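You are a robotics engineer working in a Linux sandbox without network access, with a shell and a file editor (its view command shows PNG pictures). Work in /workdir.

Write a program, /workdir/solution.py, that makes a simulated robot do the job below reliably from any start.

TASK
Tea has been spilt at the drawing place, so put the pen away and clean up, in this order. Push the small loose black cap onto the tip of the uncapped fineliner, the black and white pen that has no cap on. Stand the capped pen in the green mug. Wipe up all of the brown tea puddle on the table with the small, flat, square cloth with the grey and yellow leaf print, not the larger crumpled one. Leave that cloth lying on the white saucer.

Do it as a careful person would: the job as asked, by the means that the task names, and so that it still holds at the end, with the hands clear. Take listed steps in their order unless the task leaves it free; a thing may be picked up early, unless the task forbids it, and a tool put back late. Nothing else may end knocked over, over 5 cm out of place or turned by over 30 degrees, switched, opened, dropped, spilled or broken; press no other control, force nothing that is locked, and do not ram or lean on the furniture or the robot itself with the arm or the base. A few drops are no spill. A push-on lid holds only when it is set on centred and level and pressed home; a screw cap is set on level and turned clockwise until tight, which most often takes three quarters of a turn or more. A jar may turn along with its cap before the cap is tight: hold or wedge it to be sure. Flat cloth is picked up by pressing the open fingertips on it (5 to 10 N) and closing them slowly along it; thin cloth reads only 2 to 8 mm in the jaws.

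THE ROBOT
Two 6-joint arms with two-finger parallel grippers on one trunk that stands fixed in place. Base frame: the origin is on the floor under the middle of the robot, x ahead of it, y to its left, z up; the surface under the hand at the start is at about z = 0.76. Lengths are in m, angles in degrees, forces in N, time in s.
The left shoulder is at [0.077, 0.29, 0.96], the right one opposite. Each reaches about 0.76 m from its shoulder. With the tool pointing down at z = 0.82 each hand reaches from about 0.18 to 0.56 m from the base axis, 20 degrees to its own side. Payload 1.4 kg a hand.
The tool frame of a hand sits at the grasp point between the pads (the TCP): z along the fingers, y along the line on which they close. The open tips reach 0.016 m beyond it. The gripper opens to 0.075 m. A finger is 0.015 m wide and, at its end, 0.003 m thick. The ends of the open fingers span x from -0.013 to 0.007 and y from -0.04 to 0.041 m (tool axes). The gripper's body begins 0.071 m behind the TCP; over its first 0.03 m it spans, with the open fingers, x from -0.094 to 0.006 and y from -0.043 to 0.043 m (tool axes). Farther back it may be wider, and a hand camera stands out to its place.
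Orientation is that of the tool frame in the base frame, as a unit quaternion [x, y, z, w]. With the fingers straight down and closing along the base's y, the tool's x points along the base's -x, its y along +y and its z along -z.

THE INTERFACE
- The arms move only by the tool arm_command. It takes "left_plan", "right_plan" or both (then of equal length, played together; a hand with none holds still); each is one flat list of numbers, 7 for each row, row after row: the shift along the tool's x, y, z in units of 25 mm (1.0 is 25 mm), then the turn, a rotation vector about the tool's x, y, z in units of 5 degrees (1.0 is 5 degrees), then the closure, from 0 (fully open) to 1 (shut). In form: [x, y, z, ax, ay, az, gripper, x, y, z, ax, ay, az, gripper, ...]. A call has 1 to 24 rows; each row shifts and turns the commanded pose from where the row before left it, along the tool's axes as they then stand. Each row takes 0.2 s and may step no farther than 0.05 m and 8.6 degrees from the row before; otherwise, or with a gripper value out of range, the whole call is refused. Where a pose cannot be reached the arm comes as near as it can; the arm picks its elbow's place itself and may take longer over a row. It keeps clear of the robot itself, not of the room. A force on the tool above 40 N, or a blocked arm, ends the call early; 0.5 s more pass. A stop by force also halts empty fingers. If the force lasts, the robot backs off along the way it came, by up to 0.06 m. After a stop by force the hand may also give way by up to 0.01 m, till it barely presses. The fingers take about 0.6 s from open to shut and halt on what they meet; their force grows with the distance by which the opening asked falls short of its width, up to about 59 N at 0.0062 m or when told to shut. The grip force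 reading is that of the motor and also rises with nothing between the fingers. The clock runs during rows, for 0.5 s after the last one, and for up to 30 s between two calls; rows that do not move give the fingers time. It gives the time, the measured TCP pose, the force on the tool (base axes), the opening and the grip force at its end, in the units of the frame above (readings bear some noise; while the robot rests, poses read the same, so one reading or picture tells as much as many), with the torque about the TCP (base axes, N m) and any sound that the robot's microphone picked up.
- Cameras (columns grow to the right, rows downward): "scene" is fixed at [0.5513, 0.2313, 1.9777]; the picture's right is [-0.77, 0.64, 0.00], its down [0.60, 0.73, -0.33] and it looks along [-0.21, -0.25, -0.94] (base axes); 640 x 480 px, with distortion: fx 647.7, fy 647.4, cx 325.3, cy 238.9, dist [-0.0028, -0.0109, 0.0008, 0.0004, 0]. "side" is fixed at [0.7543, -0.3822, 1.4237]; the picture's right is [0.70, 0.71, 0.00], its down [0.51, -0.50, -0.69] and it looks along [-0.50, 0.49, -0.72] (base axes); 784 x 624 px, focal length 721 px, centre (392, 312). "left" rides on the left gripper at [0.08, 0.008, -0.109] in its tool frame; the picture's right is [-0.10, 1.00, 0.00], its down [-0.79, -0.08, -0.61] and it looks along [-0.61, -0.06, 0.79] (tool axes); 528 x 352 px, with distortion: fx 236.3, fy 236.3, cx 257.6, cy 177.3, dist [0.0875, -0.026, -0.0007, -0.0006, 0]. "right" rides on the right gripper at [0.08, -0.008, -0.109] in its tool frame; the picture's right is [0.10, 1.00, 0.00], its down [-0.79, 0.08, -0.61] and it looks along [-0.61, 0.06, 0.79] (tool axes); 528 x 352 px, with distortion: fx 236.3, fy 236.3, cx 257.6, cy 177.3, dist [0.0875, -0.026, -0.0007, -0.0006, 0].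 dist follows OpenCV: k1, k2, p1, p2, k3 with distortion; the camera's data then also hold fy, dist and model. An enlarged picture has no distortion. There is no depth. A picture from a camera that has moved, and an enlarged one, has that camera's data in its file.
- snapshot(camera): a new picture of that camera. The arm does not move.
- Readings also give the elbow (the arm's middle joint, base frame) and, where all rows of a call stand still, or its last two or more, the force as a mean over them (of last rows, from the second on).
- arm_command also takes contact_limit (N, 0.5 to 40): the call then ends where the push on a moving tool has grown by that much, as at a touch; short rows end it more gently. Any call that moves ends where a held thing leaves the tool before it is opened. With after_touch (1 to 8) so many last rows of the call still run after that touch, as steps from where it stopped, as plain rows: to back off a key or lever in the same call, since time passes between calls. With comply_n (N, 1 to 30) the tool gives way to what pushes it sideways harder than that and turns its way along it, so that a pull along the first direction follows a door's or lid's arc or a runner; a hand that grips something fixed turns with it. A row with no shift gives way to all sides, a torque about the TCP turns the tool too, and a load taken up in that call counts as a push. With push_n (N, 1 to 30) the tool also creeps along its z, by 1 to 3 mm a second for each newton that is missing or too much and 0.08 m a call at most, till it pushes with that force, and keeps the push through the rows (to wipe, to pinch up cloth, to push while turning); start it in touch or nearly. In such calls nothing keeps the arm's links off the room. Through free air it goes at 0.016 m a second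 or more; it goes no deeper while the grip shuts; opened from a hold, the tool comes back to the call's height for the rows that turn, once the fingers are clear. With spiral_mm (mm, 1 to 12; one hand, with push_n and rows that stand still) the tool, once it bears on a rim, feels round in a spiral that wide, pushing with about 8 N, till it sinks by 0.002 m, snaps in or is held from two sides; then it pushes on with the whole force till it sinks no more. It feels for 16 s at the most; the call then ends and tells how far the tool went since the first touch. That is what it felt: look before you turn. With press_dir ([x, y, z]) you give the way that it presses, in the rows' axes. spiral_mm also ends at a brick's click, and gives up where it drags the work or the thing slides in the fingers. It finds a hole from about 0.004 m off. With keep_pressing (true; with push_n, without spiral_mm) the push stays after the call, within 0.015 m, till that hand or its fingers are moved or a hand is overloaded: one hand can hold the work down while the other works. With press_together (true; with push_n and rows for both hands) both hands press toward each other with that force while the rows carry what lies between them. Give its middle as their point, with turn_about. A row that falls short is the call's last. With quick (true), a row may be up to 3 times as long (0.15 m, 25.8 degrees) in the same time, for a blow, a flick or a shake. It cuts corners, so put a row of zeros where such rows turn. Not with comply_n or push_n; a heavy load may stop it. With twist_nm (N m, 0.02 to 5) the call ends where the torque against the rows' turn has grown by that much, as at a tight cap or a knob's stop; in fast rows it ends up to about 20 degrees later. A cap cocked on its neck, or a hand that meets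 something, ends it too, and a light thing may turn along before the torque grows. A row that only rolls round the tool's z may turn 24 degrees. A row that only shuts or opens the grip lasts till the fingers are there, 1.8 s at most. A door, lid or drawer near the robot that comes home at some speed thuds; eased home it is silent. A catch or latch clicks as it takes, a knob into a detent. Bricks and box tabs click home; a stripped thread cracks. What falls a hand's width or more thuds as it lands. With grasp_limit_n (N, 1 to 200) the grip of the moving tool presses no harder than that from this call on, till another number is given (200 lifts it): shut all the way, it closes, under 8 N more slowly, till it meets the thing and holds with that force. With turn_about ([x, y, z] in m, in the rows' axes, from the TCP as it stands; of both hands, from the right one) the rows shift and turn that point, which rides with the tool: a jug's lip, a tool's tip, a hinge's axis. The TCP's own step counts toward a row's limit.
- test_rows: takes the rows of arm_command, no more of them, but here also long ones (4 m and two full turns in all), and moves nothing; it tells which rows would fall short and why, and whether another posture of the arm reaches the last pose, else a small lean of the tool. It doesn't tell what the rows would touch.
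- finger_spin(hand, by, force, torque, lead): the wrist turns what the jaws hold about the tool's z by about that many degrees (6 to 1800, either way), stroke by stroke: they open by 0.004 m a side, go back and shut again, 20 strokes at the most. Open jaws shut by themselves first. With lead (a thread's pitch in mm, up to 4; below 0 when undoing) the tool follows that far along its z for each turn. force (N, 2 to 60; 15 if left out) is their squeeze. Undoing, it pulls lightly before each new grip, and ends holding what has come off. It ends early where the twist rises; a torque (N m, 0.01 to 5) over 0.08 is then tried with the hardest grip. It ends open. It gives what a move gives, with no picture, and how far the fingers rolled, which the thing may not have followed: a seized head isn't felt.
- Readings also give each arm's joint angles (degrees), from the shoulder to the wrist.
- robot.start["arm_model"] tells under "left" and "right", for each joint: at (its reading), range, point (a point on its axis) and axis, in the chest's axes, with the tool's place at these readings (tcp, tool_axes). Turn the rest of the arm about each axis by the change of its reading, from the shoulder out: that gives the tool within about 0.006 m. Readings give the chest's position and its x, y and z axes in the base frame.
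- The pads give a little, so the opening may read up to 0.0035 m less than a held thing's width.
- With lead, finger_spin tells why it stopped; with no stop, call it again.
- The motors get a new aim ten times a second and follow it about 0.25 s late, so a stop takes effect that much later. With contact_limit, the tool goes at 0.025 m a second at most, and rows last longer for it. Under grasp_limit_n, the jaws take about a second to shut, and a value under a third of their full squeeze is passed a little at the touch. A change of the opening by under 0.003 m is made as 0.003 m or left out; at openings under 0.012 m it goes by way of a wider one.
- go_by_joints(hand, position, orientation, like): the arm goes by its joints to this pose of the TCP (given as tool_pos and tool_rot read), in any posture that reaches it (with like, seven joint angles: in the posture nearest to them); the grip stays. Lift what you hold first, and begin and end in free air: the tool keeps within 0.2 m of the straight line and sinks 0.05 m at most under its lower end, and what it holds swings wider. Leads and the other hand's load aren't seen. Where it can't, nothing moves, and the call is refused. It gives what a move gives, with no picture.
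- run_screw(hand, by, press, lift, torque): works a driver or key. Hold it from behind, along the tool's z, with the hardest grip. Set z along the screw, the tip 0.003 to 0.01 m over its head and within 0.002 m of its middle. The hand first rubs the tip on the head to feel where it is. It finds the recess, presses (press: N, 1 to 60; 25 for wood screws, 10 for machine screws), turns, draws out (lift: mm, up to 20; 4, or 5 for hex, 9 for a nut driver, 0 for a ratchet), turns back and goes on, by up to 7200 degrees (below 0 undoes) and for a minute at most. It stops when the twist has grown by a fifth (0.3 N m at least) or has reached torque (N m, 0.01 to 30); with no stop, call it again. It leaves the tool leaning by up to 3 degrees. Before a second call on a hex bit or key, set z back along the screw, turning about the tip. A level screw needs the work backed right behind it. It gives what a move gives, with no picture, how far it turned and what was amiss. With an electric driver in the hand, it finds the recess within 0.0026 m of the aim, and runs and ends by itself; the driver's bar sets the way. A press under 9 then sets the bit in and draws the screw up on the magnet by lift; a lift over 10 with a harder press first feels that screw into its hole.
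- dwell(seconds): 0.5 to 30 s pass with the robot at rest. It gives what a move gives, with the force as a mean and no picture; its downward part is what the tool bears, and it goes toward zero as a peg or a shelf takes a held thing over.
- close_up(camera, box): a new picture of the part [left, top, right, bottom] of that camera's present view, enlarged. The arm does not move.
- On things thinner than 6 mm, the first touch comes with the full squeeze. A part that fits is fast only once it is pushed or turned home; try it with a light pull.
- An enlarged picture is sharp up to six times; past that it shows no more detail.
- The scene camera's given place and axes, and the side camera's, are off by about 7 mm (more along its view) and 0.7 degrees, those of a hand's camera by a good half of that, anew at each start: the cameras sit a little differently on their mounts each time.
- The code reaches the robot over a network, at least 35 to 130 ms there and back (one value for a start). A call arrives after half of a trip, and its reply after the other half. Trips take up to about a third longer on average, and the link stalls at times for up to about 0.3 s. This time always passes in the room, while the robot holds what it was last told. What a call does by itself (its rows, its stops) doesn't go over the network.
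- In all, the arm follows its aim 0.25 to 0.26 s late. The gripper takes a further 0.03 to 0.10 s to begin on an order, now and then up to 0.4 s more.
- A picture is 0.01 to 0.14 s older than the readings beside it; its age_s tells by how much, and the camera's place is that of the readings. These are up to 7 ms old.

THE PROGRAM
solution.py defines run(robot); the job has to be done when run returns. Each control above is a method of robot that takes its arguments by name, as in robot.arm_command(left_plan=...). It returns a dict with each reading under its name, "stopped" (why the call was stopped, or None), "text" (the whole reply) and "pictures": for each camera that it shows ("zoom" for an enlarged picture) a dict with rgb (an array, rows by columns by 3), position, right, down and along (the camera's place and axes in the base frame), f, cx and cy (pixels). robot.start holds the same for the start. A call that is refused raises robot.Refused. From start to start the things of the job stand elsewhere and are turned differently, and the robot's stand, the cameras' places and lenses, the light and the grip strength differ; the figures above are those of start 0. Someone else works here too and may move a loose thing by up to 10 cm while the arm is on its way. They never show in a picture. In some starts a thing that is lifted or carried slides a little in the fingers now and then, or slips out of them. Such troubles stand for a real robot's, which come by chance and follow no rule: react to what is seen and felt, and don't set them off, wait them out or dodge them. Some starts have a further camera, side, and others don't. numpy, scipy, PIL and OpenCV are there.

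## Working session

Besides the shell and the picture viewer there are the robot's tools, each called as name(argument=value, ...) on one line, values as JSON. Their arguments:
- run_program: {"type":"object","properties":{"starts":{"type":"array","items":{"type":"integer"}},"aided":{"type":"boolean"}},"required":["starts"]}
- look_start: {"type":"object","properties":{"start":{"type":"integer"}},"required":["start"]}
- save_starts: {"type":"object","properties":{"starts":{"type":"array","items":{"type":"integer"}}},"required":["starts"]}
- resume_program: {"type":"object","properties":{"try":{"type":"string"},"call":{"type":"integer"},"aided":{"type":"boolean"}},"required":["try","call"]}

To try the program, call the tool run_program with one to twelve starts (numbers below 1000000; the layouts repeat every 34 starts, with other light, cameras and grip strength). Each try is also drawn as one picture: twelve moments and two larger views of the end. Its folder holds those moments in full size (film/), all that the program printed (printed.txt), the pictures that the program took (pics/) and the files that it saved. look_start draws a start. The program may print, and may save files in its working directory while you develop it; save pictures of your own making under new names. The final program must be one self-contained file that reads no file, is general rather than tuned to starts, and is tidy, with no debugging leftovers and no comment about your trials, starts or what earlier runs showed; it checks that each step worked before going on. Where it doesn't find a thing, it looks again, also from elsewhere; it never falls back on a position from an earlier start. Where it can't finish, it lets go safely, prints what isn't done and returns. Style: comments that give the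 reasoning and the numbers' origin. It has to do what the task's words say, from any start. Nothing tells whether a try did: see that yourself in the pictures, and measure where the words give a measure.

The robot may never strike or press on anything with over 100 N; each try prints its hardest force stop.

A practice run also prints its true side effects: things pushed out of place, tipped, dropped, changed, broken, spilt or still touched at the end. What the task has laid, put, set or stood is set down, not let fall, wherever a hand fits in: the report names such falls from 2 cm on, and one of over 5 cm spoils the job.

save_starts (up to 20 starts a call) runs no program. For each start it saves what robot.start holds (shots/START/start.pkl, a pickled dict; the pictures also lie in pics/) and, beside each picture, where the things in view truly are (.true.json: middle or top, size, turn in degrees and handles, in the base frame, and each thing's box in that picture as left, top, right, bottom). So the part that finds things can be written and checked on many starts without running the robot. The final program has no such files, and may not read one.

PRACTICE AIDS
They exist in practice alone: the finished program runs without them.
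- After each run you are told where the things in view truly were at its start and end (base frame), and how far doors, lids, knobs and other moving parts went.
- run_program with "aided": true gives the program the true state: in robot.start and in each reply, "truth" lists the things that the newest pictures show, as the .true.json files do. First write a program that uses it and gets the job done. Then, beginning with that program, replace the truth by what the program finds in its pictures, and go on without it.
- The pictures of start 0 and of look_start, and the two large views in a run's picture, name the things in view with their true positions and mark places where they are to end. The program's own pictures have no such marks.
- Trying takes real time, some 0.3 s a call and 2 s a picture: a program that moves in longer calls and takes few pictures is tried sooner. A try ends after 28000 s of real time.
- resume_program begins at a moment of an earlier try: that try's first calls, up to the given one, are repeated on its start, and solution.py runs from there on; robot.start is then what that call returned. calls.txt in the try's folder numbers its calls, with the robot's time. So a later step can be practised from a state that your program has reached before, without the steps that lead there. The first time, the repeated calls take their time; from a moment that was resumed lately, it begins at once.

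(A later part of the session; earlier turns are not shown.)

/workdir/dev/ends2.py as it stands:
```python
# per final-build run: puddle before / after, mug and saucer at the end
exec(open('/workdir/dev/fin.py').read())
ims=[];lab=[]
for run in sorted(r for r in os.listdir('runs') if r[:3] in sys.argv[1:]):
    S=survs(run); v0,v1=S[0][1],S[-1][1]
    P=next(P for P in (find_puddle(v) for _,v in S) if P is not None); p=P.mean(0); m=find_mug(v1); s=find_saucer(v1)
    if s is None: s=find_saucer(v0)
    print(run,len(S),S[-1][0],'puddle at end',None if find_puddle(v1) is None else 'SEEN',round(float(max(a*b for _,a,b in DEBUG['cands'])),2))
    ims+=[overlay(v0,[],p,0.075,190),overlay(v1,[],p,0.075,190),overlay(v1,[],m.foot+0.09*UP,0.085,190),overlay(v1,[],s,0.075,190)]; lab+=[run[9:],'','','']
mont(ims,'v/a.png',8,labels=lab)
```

```bash
cd /workdir && python3 dev/t45.py 032 >/dev/null 2>&1; cp v/a.png v/c.png; python3 dev/ends2.py 032 2>&1 | tail -12; cat dev/t45.py; sed -n '/^class Capping/,/^class Worker/p' solution.py
```

```text
032_start122392 2 171_scene.png puddle at end None 0.18
032_start139757 2 161_scene.png puddle at end None 0.11
032_start152646 2 174_scene.png puddle at end None 0.18
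032_start336956 2 165_scene.png puddle at end None 0.12
032_start432366 2 232_scene.png puddle at end None 0.15
032_start455329 2 164_scene.png puddle at end None 0.14
032_start547851 2 167_scene.png puddle at end None 0.14
032_start633364 2 170_scene.png puddle at end None 0.07
032_start676717 2 166_scene.png puddle at end None 0.02
032_start904746 2 169_scene.png puddle at end None 0.16
032_start907671 2 240_scene.png puddle at end None 0.26
032_start955743 2 161_scene.png puddle at end None 0.04
exec(open('/workdir/dev/fin.py').read())
ims=[];lab=[]
for run in sorted(r for r in os.listdir('runs') if r[:3] in sys.argv[1:]):
    F=pics(run)
    for i,f in enumerate(F[:-3]):
        if f.endswith('left.png') and int(f[:3])>30 and F[i+1].endswith('zoom.png') and F[i+2].endswith('zoom.png'):
            j=next(k for k in range(i+1,len(F)) if not F[k].endswith('zoom.png')); n=(j-i-1)//2
            a=cv2.imread(f'runs/{run}/pics/{F[i+5]}'); b=cv2.imread(f'runs/{run}/pics/{F[i+6]}')
            h,w=a.shape[:2]; H,W=b.shape[:2]
            ims.append((n,run[9:],np.hstack([cv2.resize(a[30:h-30,w//2-90:w//2+90],(80,130),interpolation=cv2.INTER_AREA),cv2.resize(b[H//2-170:H//2+170,W//2-170:W//2+170],(130,130),interpolation=cv2.INTER_AREA)])))
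ims.sort(key=lambda x:-x[0])
mont([x[2] for x in ims],'v/a.png',7,labels=['%d %s'%x[:2] for x in ims])
class Capping:
    """The left hand holds the pen and the right hand the cap.  Places and forces are given in the
    cap's axes: into it, downward, and across.

    The pen's tip fits the mouth too closely to go in straight.  So it comes slanting down, and a
    little low; its upper edge dips into the mouth, and pushed upward it centres itself there.
    From that seat it can be brought in line and slid in.
    """

    AIM = np.array([-0.001, 0.0045, 0.0])       # the middle of the range from which it finds the seat
    SEAT = np.array([0.0034, 0.0014, 0.0])      # where pictures show the tip when it is seated
    BEARING = np.array([2.0, -1.2, 0.0])        # the force that keeps it there

    def __init__(self, worker):
        self.worker, self.rig, self.eyes = worker, worker.rig, worker.eyes
        self.left, self.right = self.rig.hands
        self.force, self.postures, self.leads = None, None, None

    def sight(self, hand, outline, views, spread):
        """Where the views show what the hand holds.  It may have slid, so look wider if need be."""
        for times in (1, 3):
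            seen, contrast = outline.fit(hand.rod, views, hand.pose, times * np.array(spread))
            if contrast > 2 * SEEN:
                break
        # Something dull behind it halves the contrast, which will do where the thing was expected.
        if contrast < (SEEN / 2 if np.linalg.norm(seen.front - hand.rod.front) < 0.002 else SEEN):
            raise Trouble(f"the {hand.holds} is not seen where the hand should hold it")
        return seen

    def measure(self):
        """Learn how the pen and the cap lie in the hands, from two sides.  Gives the tip's place.

        Only their places relative to each other matter.  The cap rides with its hand's camera, and
        the scene camera's picture is laid onto the cap, so the hands' misreadings drop out.
        """
        left, right = self.rig.hands
        spot = (left.rod.at(0.03) + right.rod.at(0.01)) / 2
        reach = 0.035 + np.linalg.norm(left.rod.front - right.rod.front) / 2
        near, above = (self.eyes.close(camera, spot, reach) for camera in ("right", "scene"))
        right.feel(self.sight(right, CAP_FRONT, [near], [0.0005, 0.0007, 0.001, 0.01, 0.003, 0.01]))
        cap = self.sight(right, CAP_FRONT, [above], [0.0015, 0.0015, 0.0015, 0.005, 0.015, 0.005])
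        above.position = above.position + right.rod.front - cap.front
        right.feel(Rod(right.rod.front, cap.axis, CAP_LENGTH))
        left.feel(self.sight(left, PEN_FRONT, [near, above], [0.002, 0.0015, 0.002, 0.01, 0.025, 0.01]))
        return self.tip

    @property
    def axes(self):
        return basis(-self.right.rod.axis, -UP)

    @property
    def tip(self):
        """Where the readings put the pen's tip."""
        return (self.left.rod.front - self.right.rod.front) @ self.axes

    def pen_pose(self, tilt, tip):
        """The left hand's pose with the pen so tilted, and its tip there."""
        rotation = swing(self.left.rod.axis, self.axes @ level(tilt)) @ self.left.pose[:3, :3]
        return placed(rotation, self.left.load.front, self.right.rod.front + self.axes @ tip)

    def brace(self):
        """Take the hands' postures, and their commands' leads, as those with no force between them."""
        self.force, self.postures = np.zeros(3), [hand.joints for hand in self.rig.hands]
        self.leads = [hand.command - hand.joints for hand in self.rig.hands]

    def press(self, forces, posture=None):
        """Rows in which pen and cap push on each other with these forces, while the pen goes to a posture."""
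        postures = [self.postures[0] if posture is None else posture, self.postures[1]]
        ways = np.linspace(self.postures, postures, len(forces) + 1, axis=1)[:, 1:]
        self.force, self.postures, forces = forces[-1], postures, forces @ self.axes.T
        self.rig.play({hand: np.clip(way + lead + hand.arm.give(way, hand.load.front, sign * forces),
                                     hand.arm.low, hand.arm.high)
                       for hand, way, lead, sign in zip(self.rig.hands, ways, self.leads, (1, -1))})

    def guide(self, tilt, tip, force):
        """Lead the pen to that tilt and place while the force goes over to a new one."""
        self.press(np.linspace(self.force, force, 9)[1:], self.left.joints_for(self.pen_pose(tilt, tip)))

    def part(self):
        """Let the force off, and draw the pen back from the cap."""
        if self.force is not None:
            self.press(np.linspace(self.force, 0.0, 4)[1:], self.left.joints)
        self.force = None
        self.left.withdraw(max(self.tip[0] + 0.02, 0.005) * self.right.rod.axis, 0.008)

    def seat(self):
        """Aim, touch, and push the tip into its seat.  False if pictures do not show it there.

        The limits follow from the mouth's size: a millimetre farther out, the tip meets the rim.
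        """
        for short in (0.012, 0.003, 0.0, 0.0, 0.0):
            self.left.go(self.pen_pose(TILT, self.AIM - [short, 0, 0]), 0.01, within=0.0008)
            miss = np.abs(self.measure() - self.AIM)
            if not short and np.all(miss < [0.002, 0.001, 0.001]):
                break
        self.brace()
        for push in (0.3, 2.0):
            self.guide(TILT, self.AIM + [0.003, 0, 0], (push, 0, 0))
        for _ in range(4):
            miss = self.measure() - self.SEAT
            if np.linalg.norm(miss[1:]) < 0.0007 and miss[0] > -0.0012:
                return True
            if not (-0.0003 < miss[1] < 0.006 and abs(miss[2]) < 0.0012 + 1.5 * miss[1] and miss[0] < 0.002):
                return False        # from here it would slide off the rim
            self.guide(TILT, self.SEAT - miss * [0, 0.3, 0.5], self.BEARING)
        return False

    def slide_in(self):
        """Bring the seated pen in line and slide it in.  False if it strays by over the cap's radius."""
        for share in (2 / 3, 1 / 3, 0.0):
            self.guide(share * TILT, self.SEAT * [1, share, 0] + [0.003 * (1 - share), 0, 0], self.BEARING)
            if np.linalg.norm(self.tip[1:]) > 0.007:
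                return False
        for _ in range(5):
            if np.linalg.norm(self.tip[1:]) > 0.006 or self.tip[0] > PEN_SHOULDER - 0.003:
                break
            self.guide(0.0, self.tip * [1, 0, 0], (3, 0, 0))
        return np.linalg.norm(self.tip[1:]) < 0.005 and 0.010 < self.tip[0] < PEN_SHOULDER + 0.008

    def pulse(self, force):
        """Build a force up along the pen and let it off again, within one call: a call that ends
        with the joints wound up counts as blocked, and the robot's backing off would pull the cap off."""
        self.postures, self.leads = [hand.joints for hand in self.rig.hands], (0.0, 0.0)
        rise = np.append(np.linspace(0, force, 7)[1:], force)
        self.press(np.outer(np.append(rise, rise[::-1] - force / 6 * (np.arange(7) > 0)), (1, 0, 0)))

    def snap(self):
        """Push the cap home.  It is fast if it is heard to snap, or if it withstands a light pull."""
        for force in (15, 22):          # the task says 6 to 30 N for a push fit
            self.rig.heard = ""
            self.pulse(force)
            if "snap" in self.rig.heard and "pop" not in self.rig.heard:
                return True
        depth = self.tip[0]
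        self.pulse(-3.5)        # a loose cap slides at 2 N, a fast one holds over 5 N
        return self.tip[0] > max(depth, PEN_SHOULDER - 0.003) - 0.003

    def join(self):
        """From 4 cm apart to the cap being fast."""
        self.measure()
        for _ in range(4):
            if self.seat() and self.slide_in() and self.snap():
                return
            self.part()
        raise Trouble("the cap did not go on")


# ---------------------------------------------------------------------------------- the job

class Job(Worker):
    """The steps of the job.  Each can be begun again after Trouble, from whatever state that left."""

    def __init__(self, robot):
        super().__init__(robot)
        self.wet_view = None            # the puddle before it was first touched

    def cap_pen(self):
        def pen_serves(hand):       # it points away from the hand's camera, and well clear of the fingers
            pen = hand.load
            return hand.name == "left" and pen.axis[0] < 0 and 0.065 < pen.front @ pen.axis < 0.095

        def cap_serves(hand):       # its mouth is in view of the hand's camera
            cap = hand.load
            return hand.name == "right" and cap.axis[0] > -0.5 and cap.front @ cap.axis > 0.02

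        left, right = self.rig.hands
        while (left.holds, right.holds) != ("pen", "cap") or not (pen_serves(left) and cap_serves(right)):
            self.fetch("pen", pen_serves, left.bearing(MIDDLE))
            self.fetch("cap", cap_serves, right.bearing(MIDDLE) + np.pi)
        pen_pose, cap_pose, mark = self.room.meeting(left, right)
        if mark < Room.ENOUGH:
            self.set_down(right)
            raise Trouble("the hands find no room to meet")
        if Body(left, left.joints).gap_to(Body.at(right, cap_pose)) < 0.03:
            self.travel(left, self.room.aside(left, on_table(cap_pose[:3, 3])))
        self.travel(right, cap_pose)
        right.go(cap_pose, within=0.002)
        self.check_places(right)
        self.travel(left, shifted(pen_pose, 0.02 * UP))
        self.eyes.look(left)
        left.go(pen_pose, 0.015)
        capping = Capping(self)
        try:
            capping.join()
        except Trouble:
            if left.holds and right.holds:
                capping.part()
                if len(self.room.met) % 2 == 0:     # another place has not helped, so change the grip
                    self.set_down(right)
            raise
        pen = left.rod.reversed()
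        right.holds = "capped pen"
        right.feel(Rod(pen.front, pen.axis, CAPPED_LENGTH))
        left.release(0.035)
        left.withdraw(-0.045 * left.pose[:3, 2])

    def pen_stands(self):
        """Whether the pen shows in the mug.  If it does not at first, the mug may have been moved."""
        for _ in range(2):
            foot = self.find("mug").foot
            self.uncover(foot)
            if pen_in_mug(self.room.close(foot + MUG_HEIGHT * UP, 0.07), foot):
                return True
            self.room.doubted.add("mug")
        return False

    def stand_pen(self):
        if not self.holder_of("capped pen") and self.pen_stands():
            return
        self.find("mug")
        hand = self.fetch("capped pen", lambda hand: self.room.into_mug(hand)[2] > Room.ENOUGH)
        self.set_down(self.rig.other(hand))
        over, inside, _ = self.room.into_mug(hand)
        self.travel(hand, over)
        self.check_places(hand)
        hand.go(over, 0.02, within=0.002)
        hand.go(inside, 0.012)
        self.check_places(hand)
        self.room.stood_pen = level(heading_of(-hand.rod.axis))
        hand.release(0.04)
        hand.withdraw(-0.05 * hand.pose[:3, 2])
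        if not self.pen_stands():
            raise Trouble("the pen is not seen in the mug")

    def plan_pinch(self, hand):
        """Best done square to the cloth's edges, which gives the shortest bundle."""
        points = self.places["cloth"]
        edge = np.radians(cv2.minAreaRect(points[:, :2].astype(np.float32))[2])
        spot = on_table(middle_of(points))
        headings = hand.bearing(spot) + np.array([-1.2, 1.2])
        return self.room.axes_for(hand, spot, headings, but="saucer", opening=FULL_OPENING,
                                  liked=lambda heading: 0.85 + 0.15 * np.cos(4 * (heading - edge)))

    def plan_wipe(self, hand, points):
        middle = middle_of(points)
        rim = points[np.argmax(points @ circle(np.zeros(3), 1.0, 8).T, axis=0)]
        spots = middle + 0.8 * (rim - middle) + 0.005 * UP      # the bundle reaches past the fingertips
        headings = hand.bearing(middle) + np.array([-1.5, 1.5])
        return self.room.axes_for(hand, spots, headings, rolls=(-20, 20), opening=0.007, loaded=False)

    def plan_laying(self, hand):
        spot = self.places["saucer"] + SAUCER_HEIGHT * UP
        headings = hand.bearing(spot) + np.array([-1.5, 1.5])
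        return self.room.axes_for(hand, spot, headings, but="saucer", opening=0.05)

    def pinch(self, hand):
        """Press the open fingertips on the cloth and draw them together slowly."""
        axes, _ = self.plan_pinch(hand)
        spot = on_table(middle_of(self.places["cloth"]))
        self.travel(hand, placed(axes, FINGERTIP, spot + HOVER * UP))
        self.check_places(hand)
        hand.go(placed(axes, FINGERTIP, spot + 0.025 * UP), 0.02, within=0.0015)
        self.check_places(hand)
        hand.go(placed(axes, FINGERTIP, spot + 0.003 * UP), 0.008)
        del self.places["cloth"]
        resting = hand.command
        pressing = resting + hand.arm.give(hand.joints, FINGERTIP, -7 * UP)     # the task says 5 to 10 N
        self.rig.play({hand: np.linspace(resting, pressing, 6)[1:]})
        hand.fingers(0.0, 15, grasp_limit_n=200)
        self.rig.play({hand: np.linspace(pressing, resting, 5)[1:]})
        if hand.opening < EMPTY:
            raise Trouble("the fingers did not gather the cloth")
        hand.holds, hand.load = "cloth", CLOTH_BUNDLE
        hand.withdraw(0.075 * UP)

    def take_cloth(self, *plans):
        """The hand with the cloth, which can carry out the first plan and, if it may be, the others."""
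        for _ in range(3):
            hand = self.holder_of("cloth")
            if hand and plans[0](hand)[1] > Room.ENOUGH:
                return hand
            for hand in self.rig.hands:     # a hand that cannot use the cloth passes it on over the table
                self.set_down(hand)
            self.find("cloth")
            marks = {hand: [plan(hand)[1] for plan in (self.plan_pinch, *plans)] for hand in self.rig.hands}
            hand = max(marks, key=lambda hand: (*np.greater(marks[hand], Room.ENOUGH), min(marks[hand])))
            if marks[hand][0] < Room.ENOUGH:
                break
            self.pinch(hand)
        raise Trouble("the cloth cannot be brought to where it is needed")

    def rub(self, hand, points, slant):
        """Sweep the cloth over the points in strokes 12 mm apart, pressing lightly.  Gives its track."""
        axes, _ = self.plan_wipe(hand, points)
        across = level(heading_of(axes[:, 1]) + slant)      # sideways the leaning fingers do not dig in
        ahead = np.cross(across, UP)
        depths, corners = points @ ahead, []
        for k, line in enumerate(np.linspace(depths.max(), depths.min(), 2 + int(np.ptp(depths) / 0.012))):
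            near = points[np.abs(depths - line) < 0.012] @ across
            if len(near):
                ends = (near.min() - 0.005, near.max() + 0.005)[::(-1) ** k]        # to and fro
                corners += [on_table(line * ahead + end * across, 0.005) for end in ends]
        spots = np.vstack([np.linspace(a, b, 2 + int(np.linalg.norm(b - a) / 0.01))[1:]
                           for a, b in zip(corners, corners[1:])])

        # Draw the spots that lie too near the mug, or too far off, toward the one that is easiest.
        def ease(spots):
            bodies = (Body.at(hand, placed(axes, FINGERTIP, spots + height * UP), loaded=False)
                      for height in (0, HOVER))
            return np.min([self.room.marks(body)[0] for body in bodies], axis=(0, 1))
        easiest = spots[np.argmax(ease(spots))]
        if ease(easiest) < Room.ENOUGH:
            raise Trouble("some tea lies out of reach")
        drawn = spots + np.linspace(0, 1, 21)[:, None, None] * (easiest - spots)
        spots = drawn[np.argmax(ease(drawn) > Room.ENOUGH, axis=0), np.arange(len(spots))]
        self.travel(hand, placed(axes, FINGERTIP, spots[0] + HOVER * UP))
        self.check_places(hand)
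        hand.go(placed(axes, FINGERTIP, spots[0]), 0.012)
        postures = hand.joints_for(placed(axes, FINGERTIP, spots))
        going = np.gradient(spots, axis=0)
        # 4 N down, and 3 N along the way against the cloth's friction; eased in and out over two rows.
        forces = -4 * UP + 3 * going / np.maximum(np.linalg.norm(going, axis=1, keepdims=True), 0.004)
        count = np.arange(len(spots))
        forces *= np.minimum(np.minimum(count + 1, count[::-1]) / 2, 1)[:, None]
        self.rig.play({hand: hand.led(postures) + hand.arm.give(postures, FINGERTIP, forces)})
        hand.withdraw(HOVER * UP)
        return spots

    def wipe_tea(self):
        self.find("saucer")
        puddle = self.find("puddle")
        middle = middle_of(puddle)
        hand = self.take_cloth(lambda hand: self.plan_wipe(hand, middle + 0.3 * (puddle - middle)),
                               lambda hand: self.plan_wipe(hand, puddle), self.plan_laying)
        aside = self.room.aside(hand, middle)

        def look():
            self.travel(hand, aside)
            return self.room.close(middle, 0.10)

        def near(points, others, reach):
            return cKDTree(np.reshape(others, (-1, 3))[:, :2]).query(points[:, :2])[0] < reach

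        if not self.wet_view:
            self.wet_view = look()
            self.spot("puddle", self.wet_view)          # it has had time to spread
            puddle = self.places["puddle"]
        self.rub(hand, puddle, 0.0)
        wet, dry = tea_left(self.wet_view, look(), puddle), []
        wider = middle + 1.3 * (puddle - middle)        # the first pass pushes some tea past the edges
        for count, slant in enumerate(np.radians([35, -35, 0, 35, -35])):
            track = self.rub(hand, wet if count else np.vstack([wet, wider]), slant)
            before, wet = wet, tea_left(self.wet_view, look(), puddle)
            if len(wet) < 0.05 * len(puddle):           # a speck that rubbing does not change is in the wood
                dry += list(wet[near(wet, before, 0.003) & near(wet, track, 0.012)])
            wet = wet[~near(wet, dry, 0.003)]
            if len(wet) < 10:                           # square millimetres: less than one drop
                return
        raise Trouble("some tea is left")

    def cloth_lies(self):
        """Whether the cloth lies on the saucer, well within its rim."""
        saucer = self.find("saucer")
        off = np.linalg.norm(middle_of(self.find("cloth"))[:2] - saucer[:2])
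        return off < 0.6 * SAUCER_RADIUS

    def leave_cloth(self):
        if not self.holder_of("cloth") and self.cloth_lies():
            return
        saucer = self.find("saucer")
        hand = self.take_cloth(self.plan_laying)
        self.lay_cloth(hand, saucer + 0.006 * UP, self.plan_laying(hand)[0])
        if not self.cloth_lies():
            raise Trouble("the cloth does not lie on the saucer")

    def let_go(self):
        for hand in sorted(self.rig.hands, key=lambda hand: bool(hand.holds)):
            self.set_down(hand)

    def attempt(self, name, step, times):
        """Whether the step got done.  Before each try, things that were moved are looked for."""
        for _ in range(times):
            try:
                for thing in sorted(self.room.doubted & {"mug", "saucer"}):
                    self.find(thing)
                step()
                return True
            except Exception as trouble:        # whatever it was, the hands must still end up safe
                print(f"While {name}, {trouble}.")
        return False


def run(robot):
    job = Job(robot)
    steps = {"capping the pen": job.cap_pen, "standing the pen in the mug": job.stand_pen,
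             "wiping up the tea": job.wipe_tea, "leaving the cloth on the saucer": job.leave_cloth}
    undone = list(steps)
    if job.attempt("looking round", job.look_round, 3):
        for name, step in steps.items():
            ready = step != job.stand_pen or "capping the pen" not in undone
            if ready and job.attempt(name, step, 6):
                undone.remove(name)
        job.attempt("letting go", job.let_go, 3)
        if not undone and not job.attempt("checking that the pen still stands", job.stand_pen, 3):
            undone.append("standing the pen in the mug")
            job.attempt("letting go", job.let_go, 3)
    print("Not done:", ", ".join(undone) or "nothing")
```

View /workdir/v/a.png

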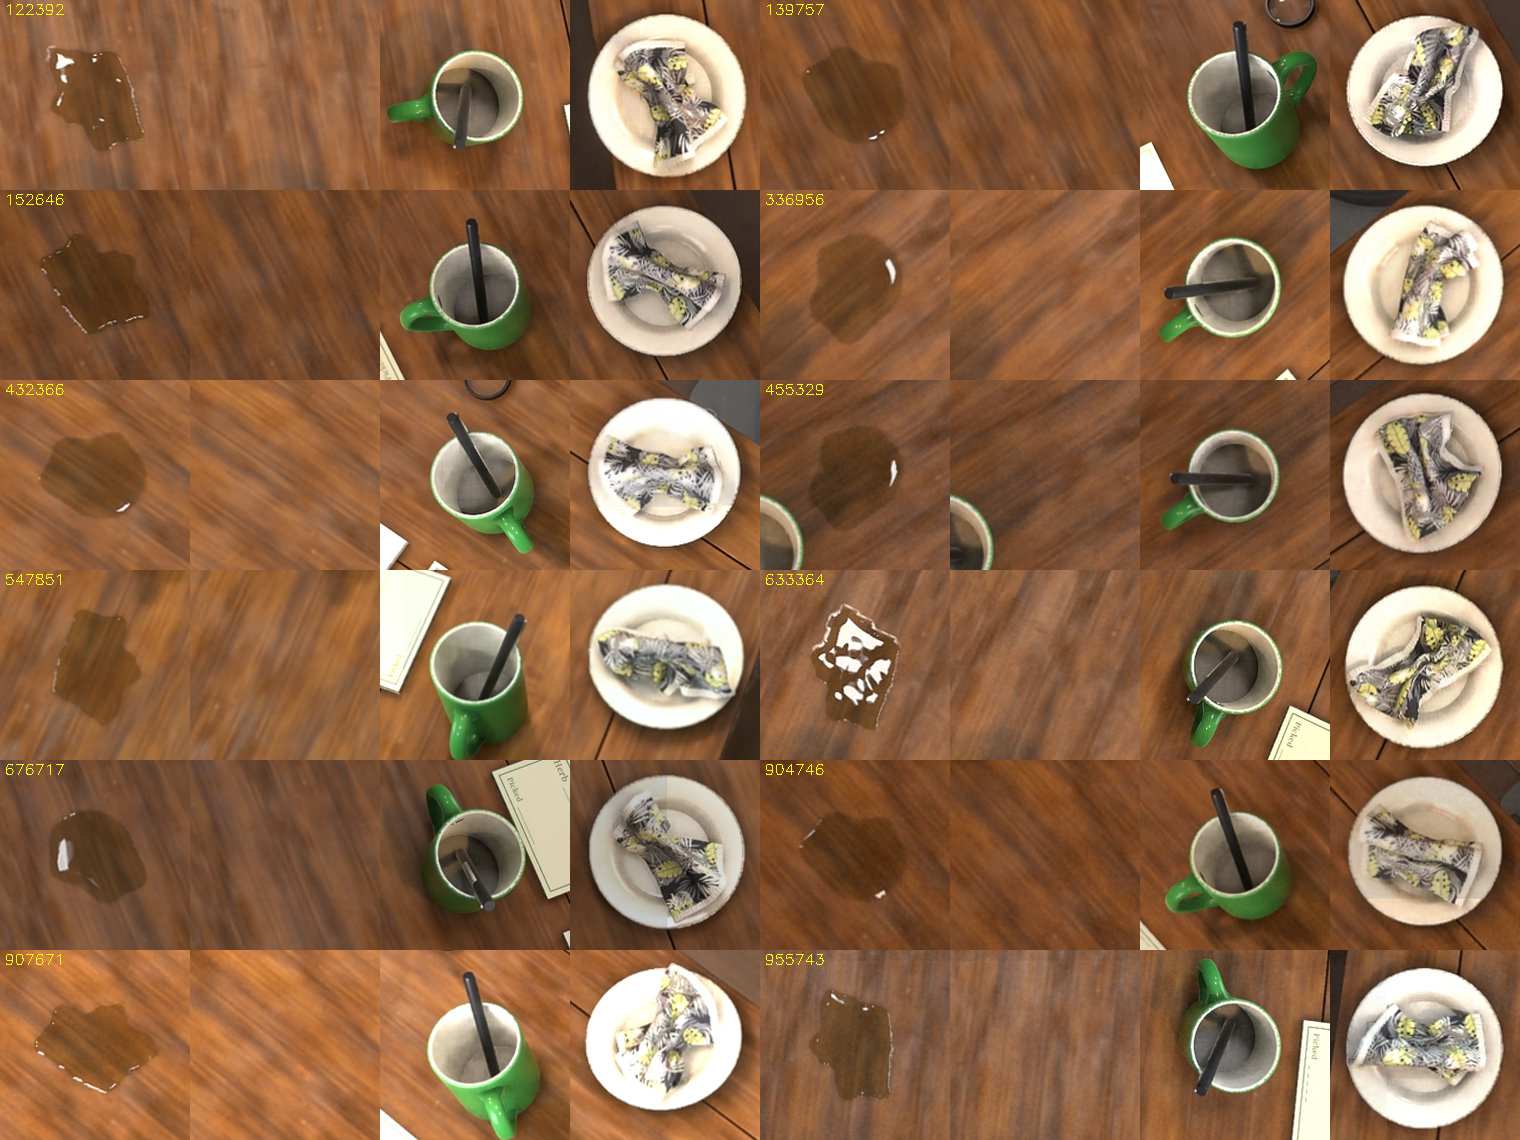

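View /workdir/v/c.png

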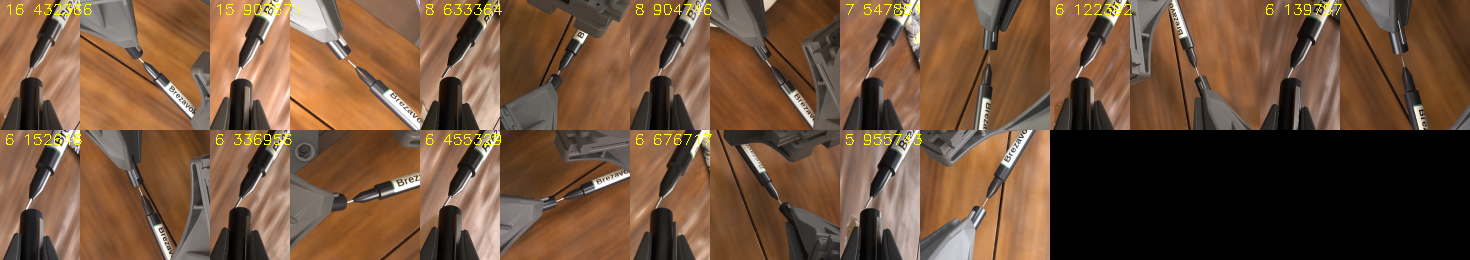

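```bash
cd /workdir && cmp solution.py bak/final_031.py && echo same && grep -n "^import\|^from" solution.py && cat runs/031_*/printed.txt runs/032_*/printed.txt | sort | uniq -c
```

```text
same
11:import collections
12:import copy
13:import itertools
15:import cv2
16:import numpy as np
17:from scipy.interpolate import interp1d
18:from scipy.ndimage import map_coordinates
19:from scipy.optimize import least_squares
20:from scipy.spatial import cKDTree
21:from scipy.spatial.transform import Rotation
     24 Not done: nothing
```

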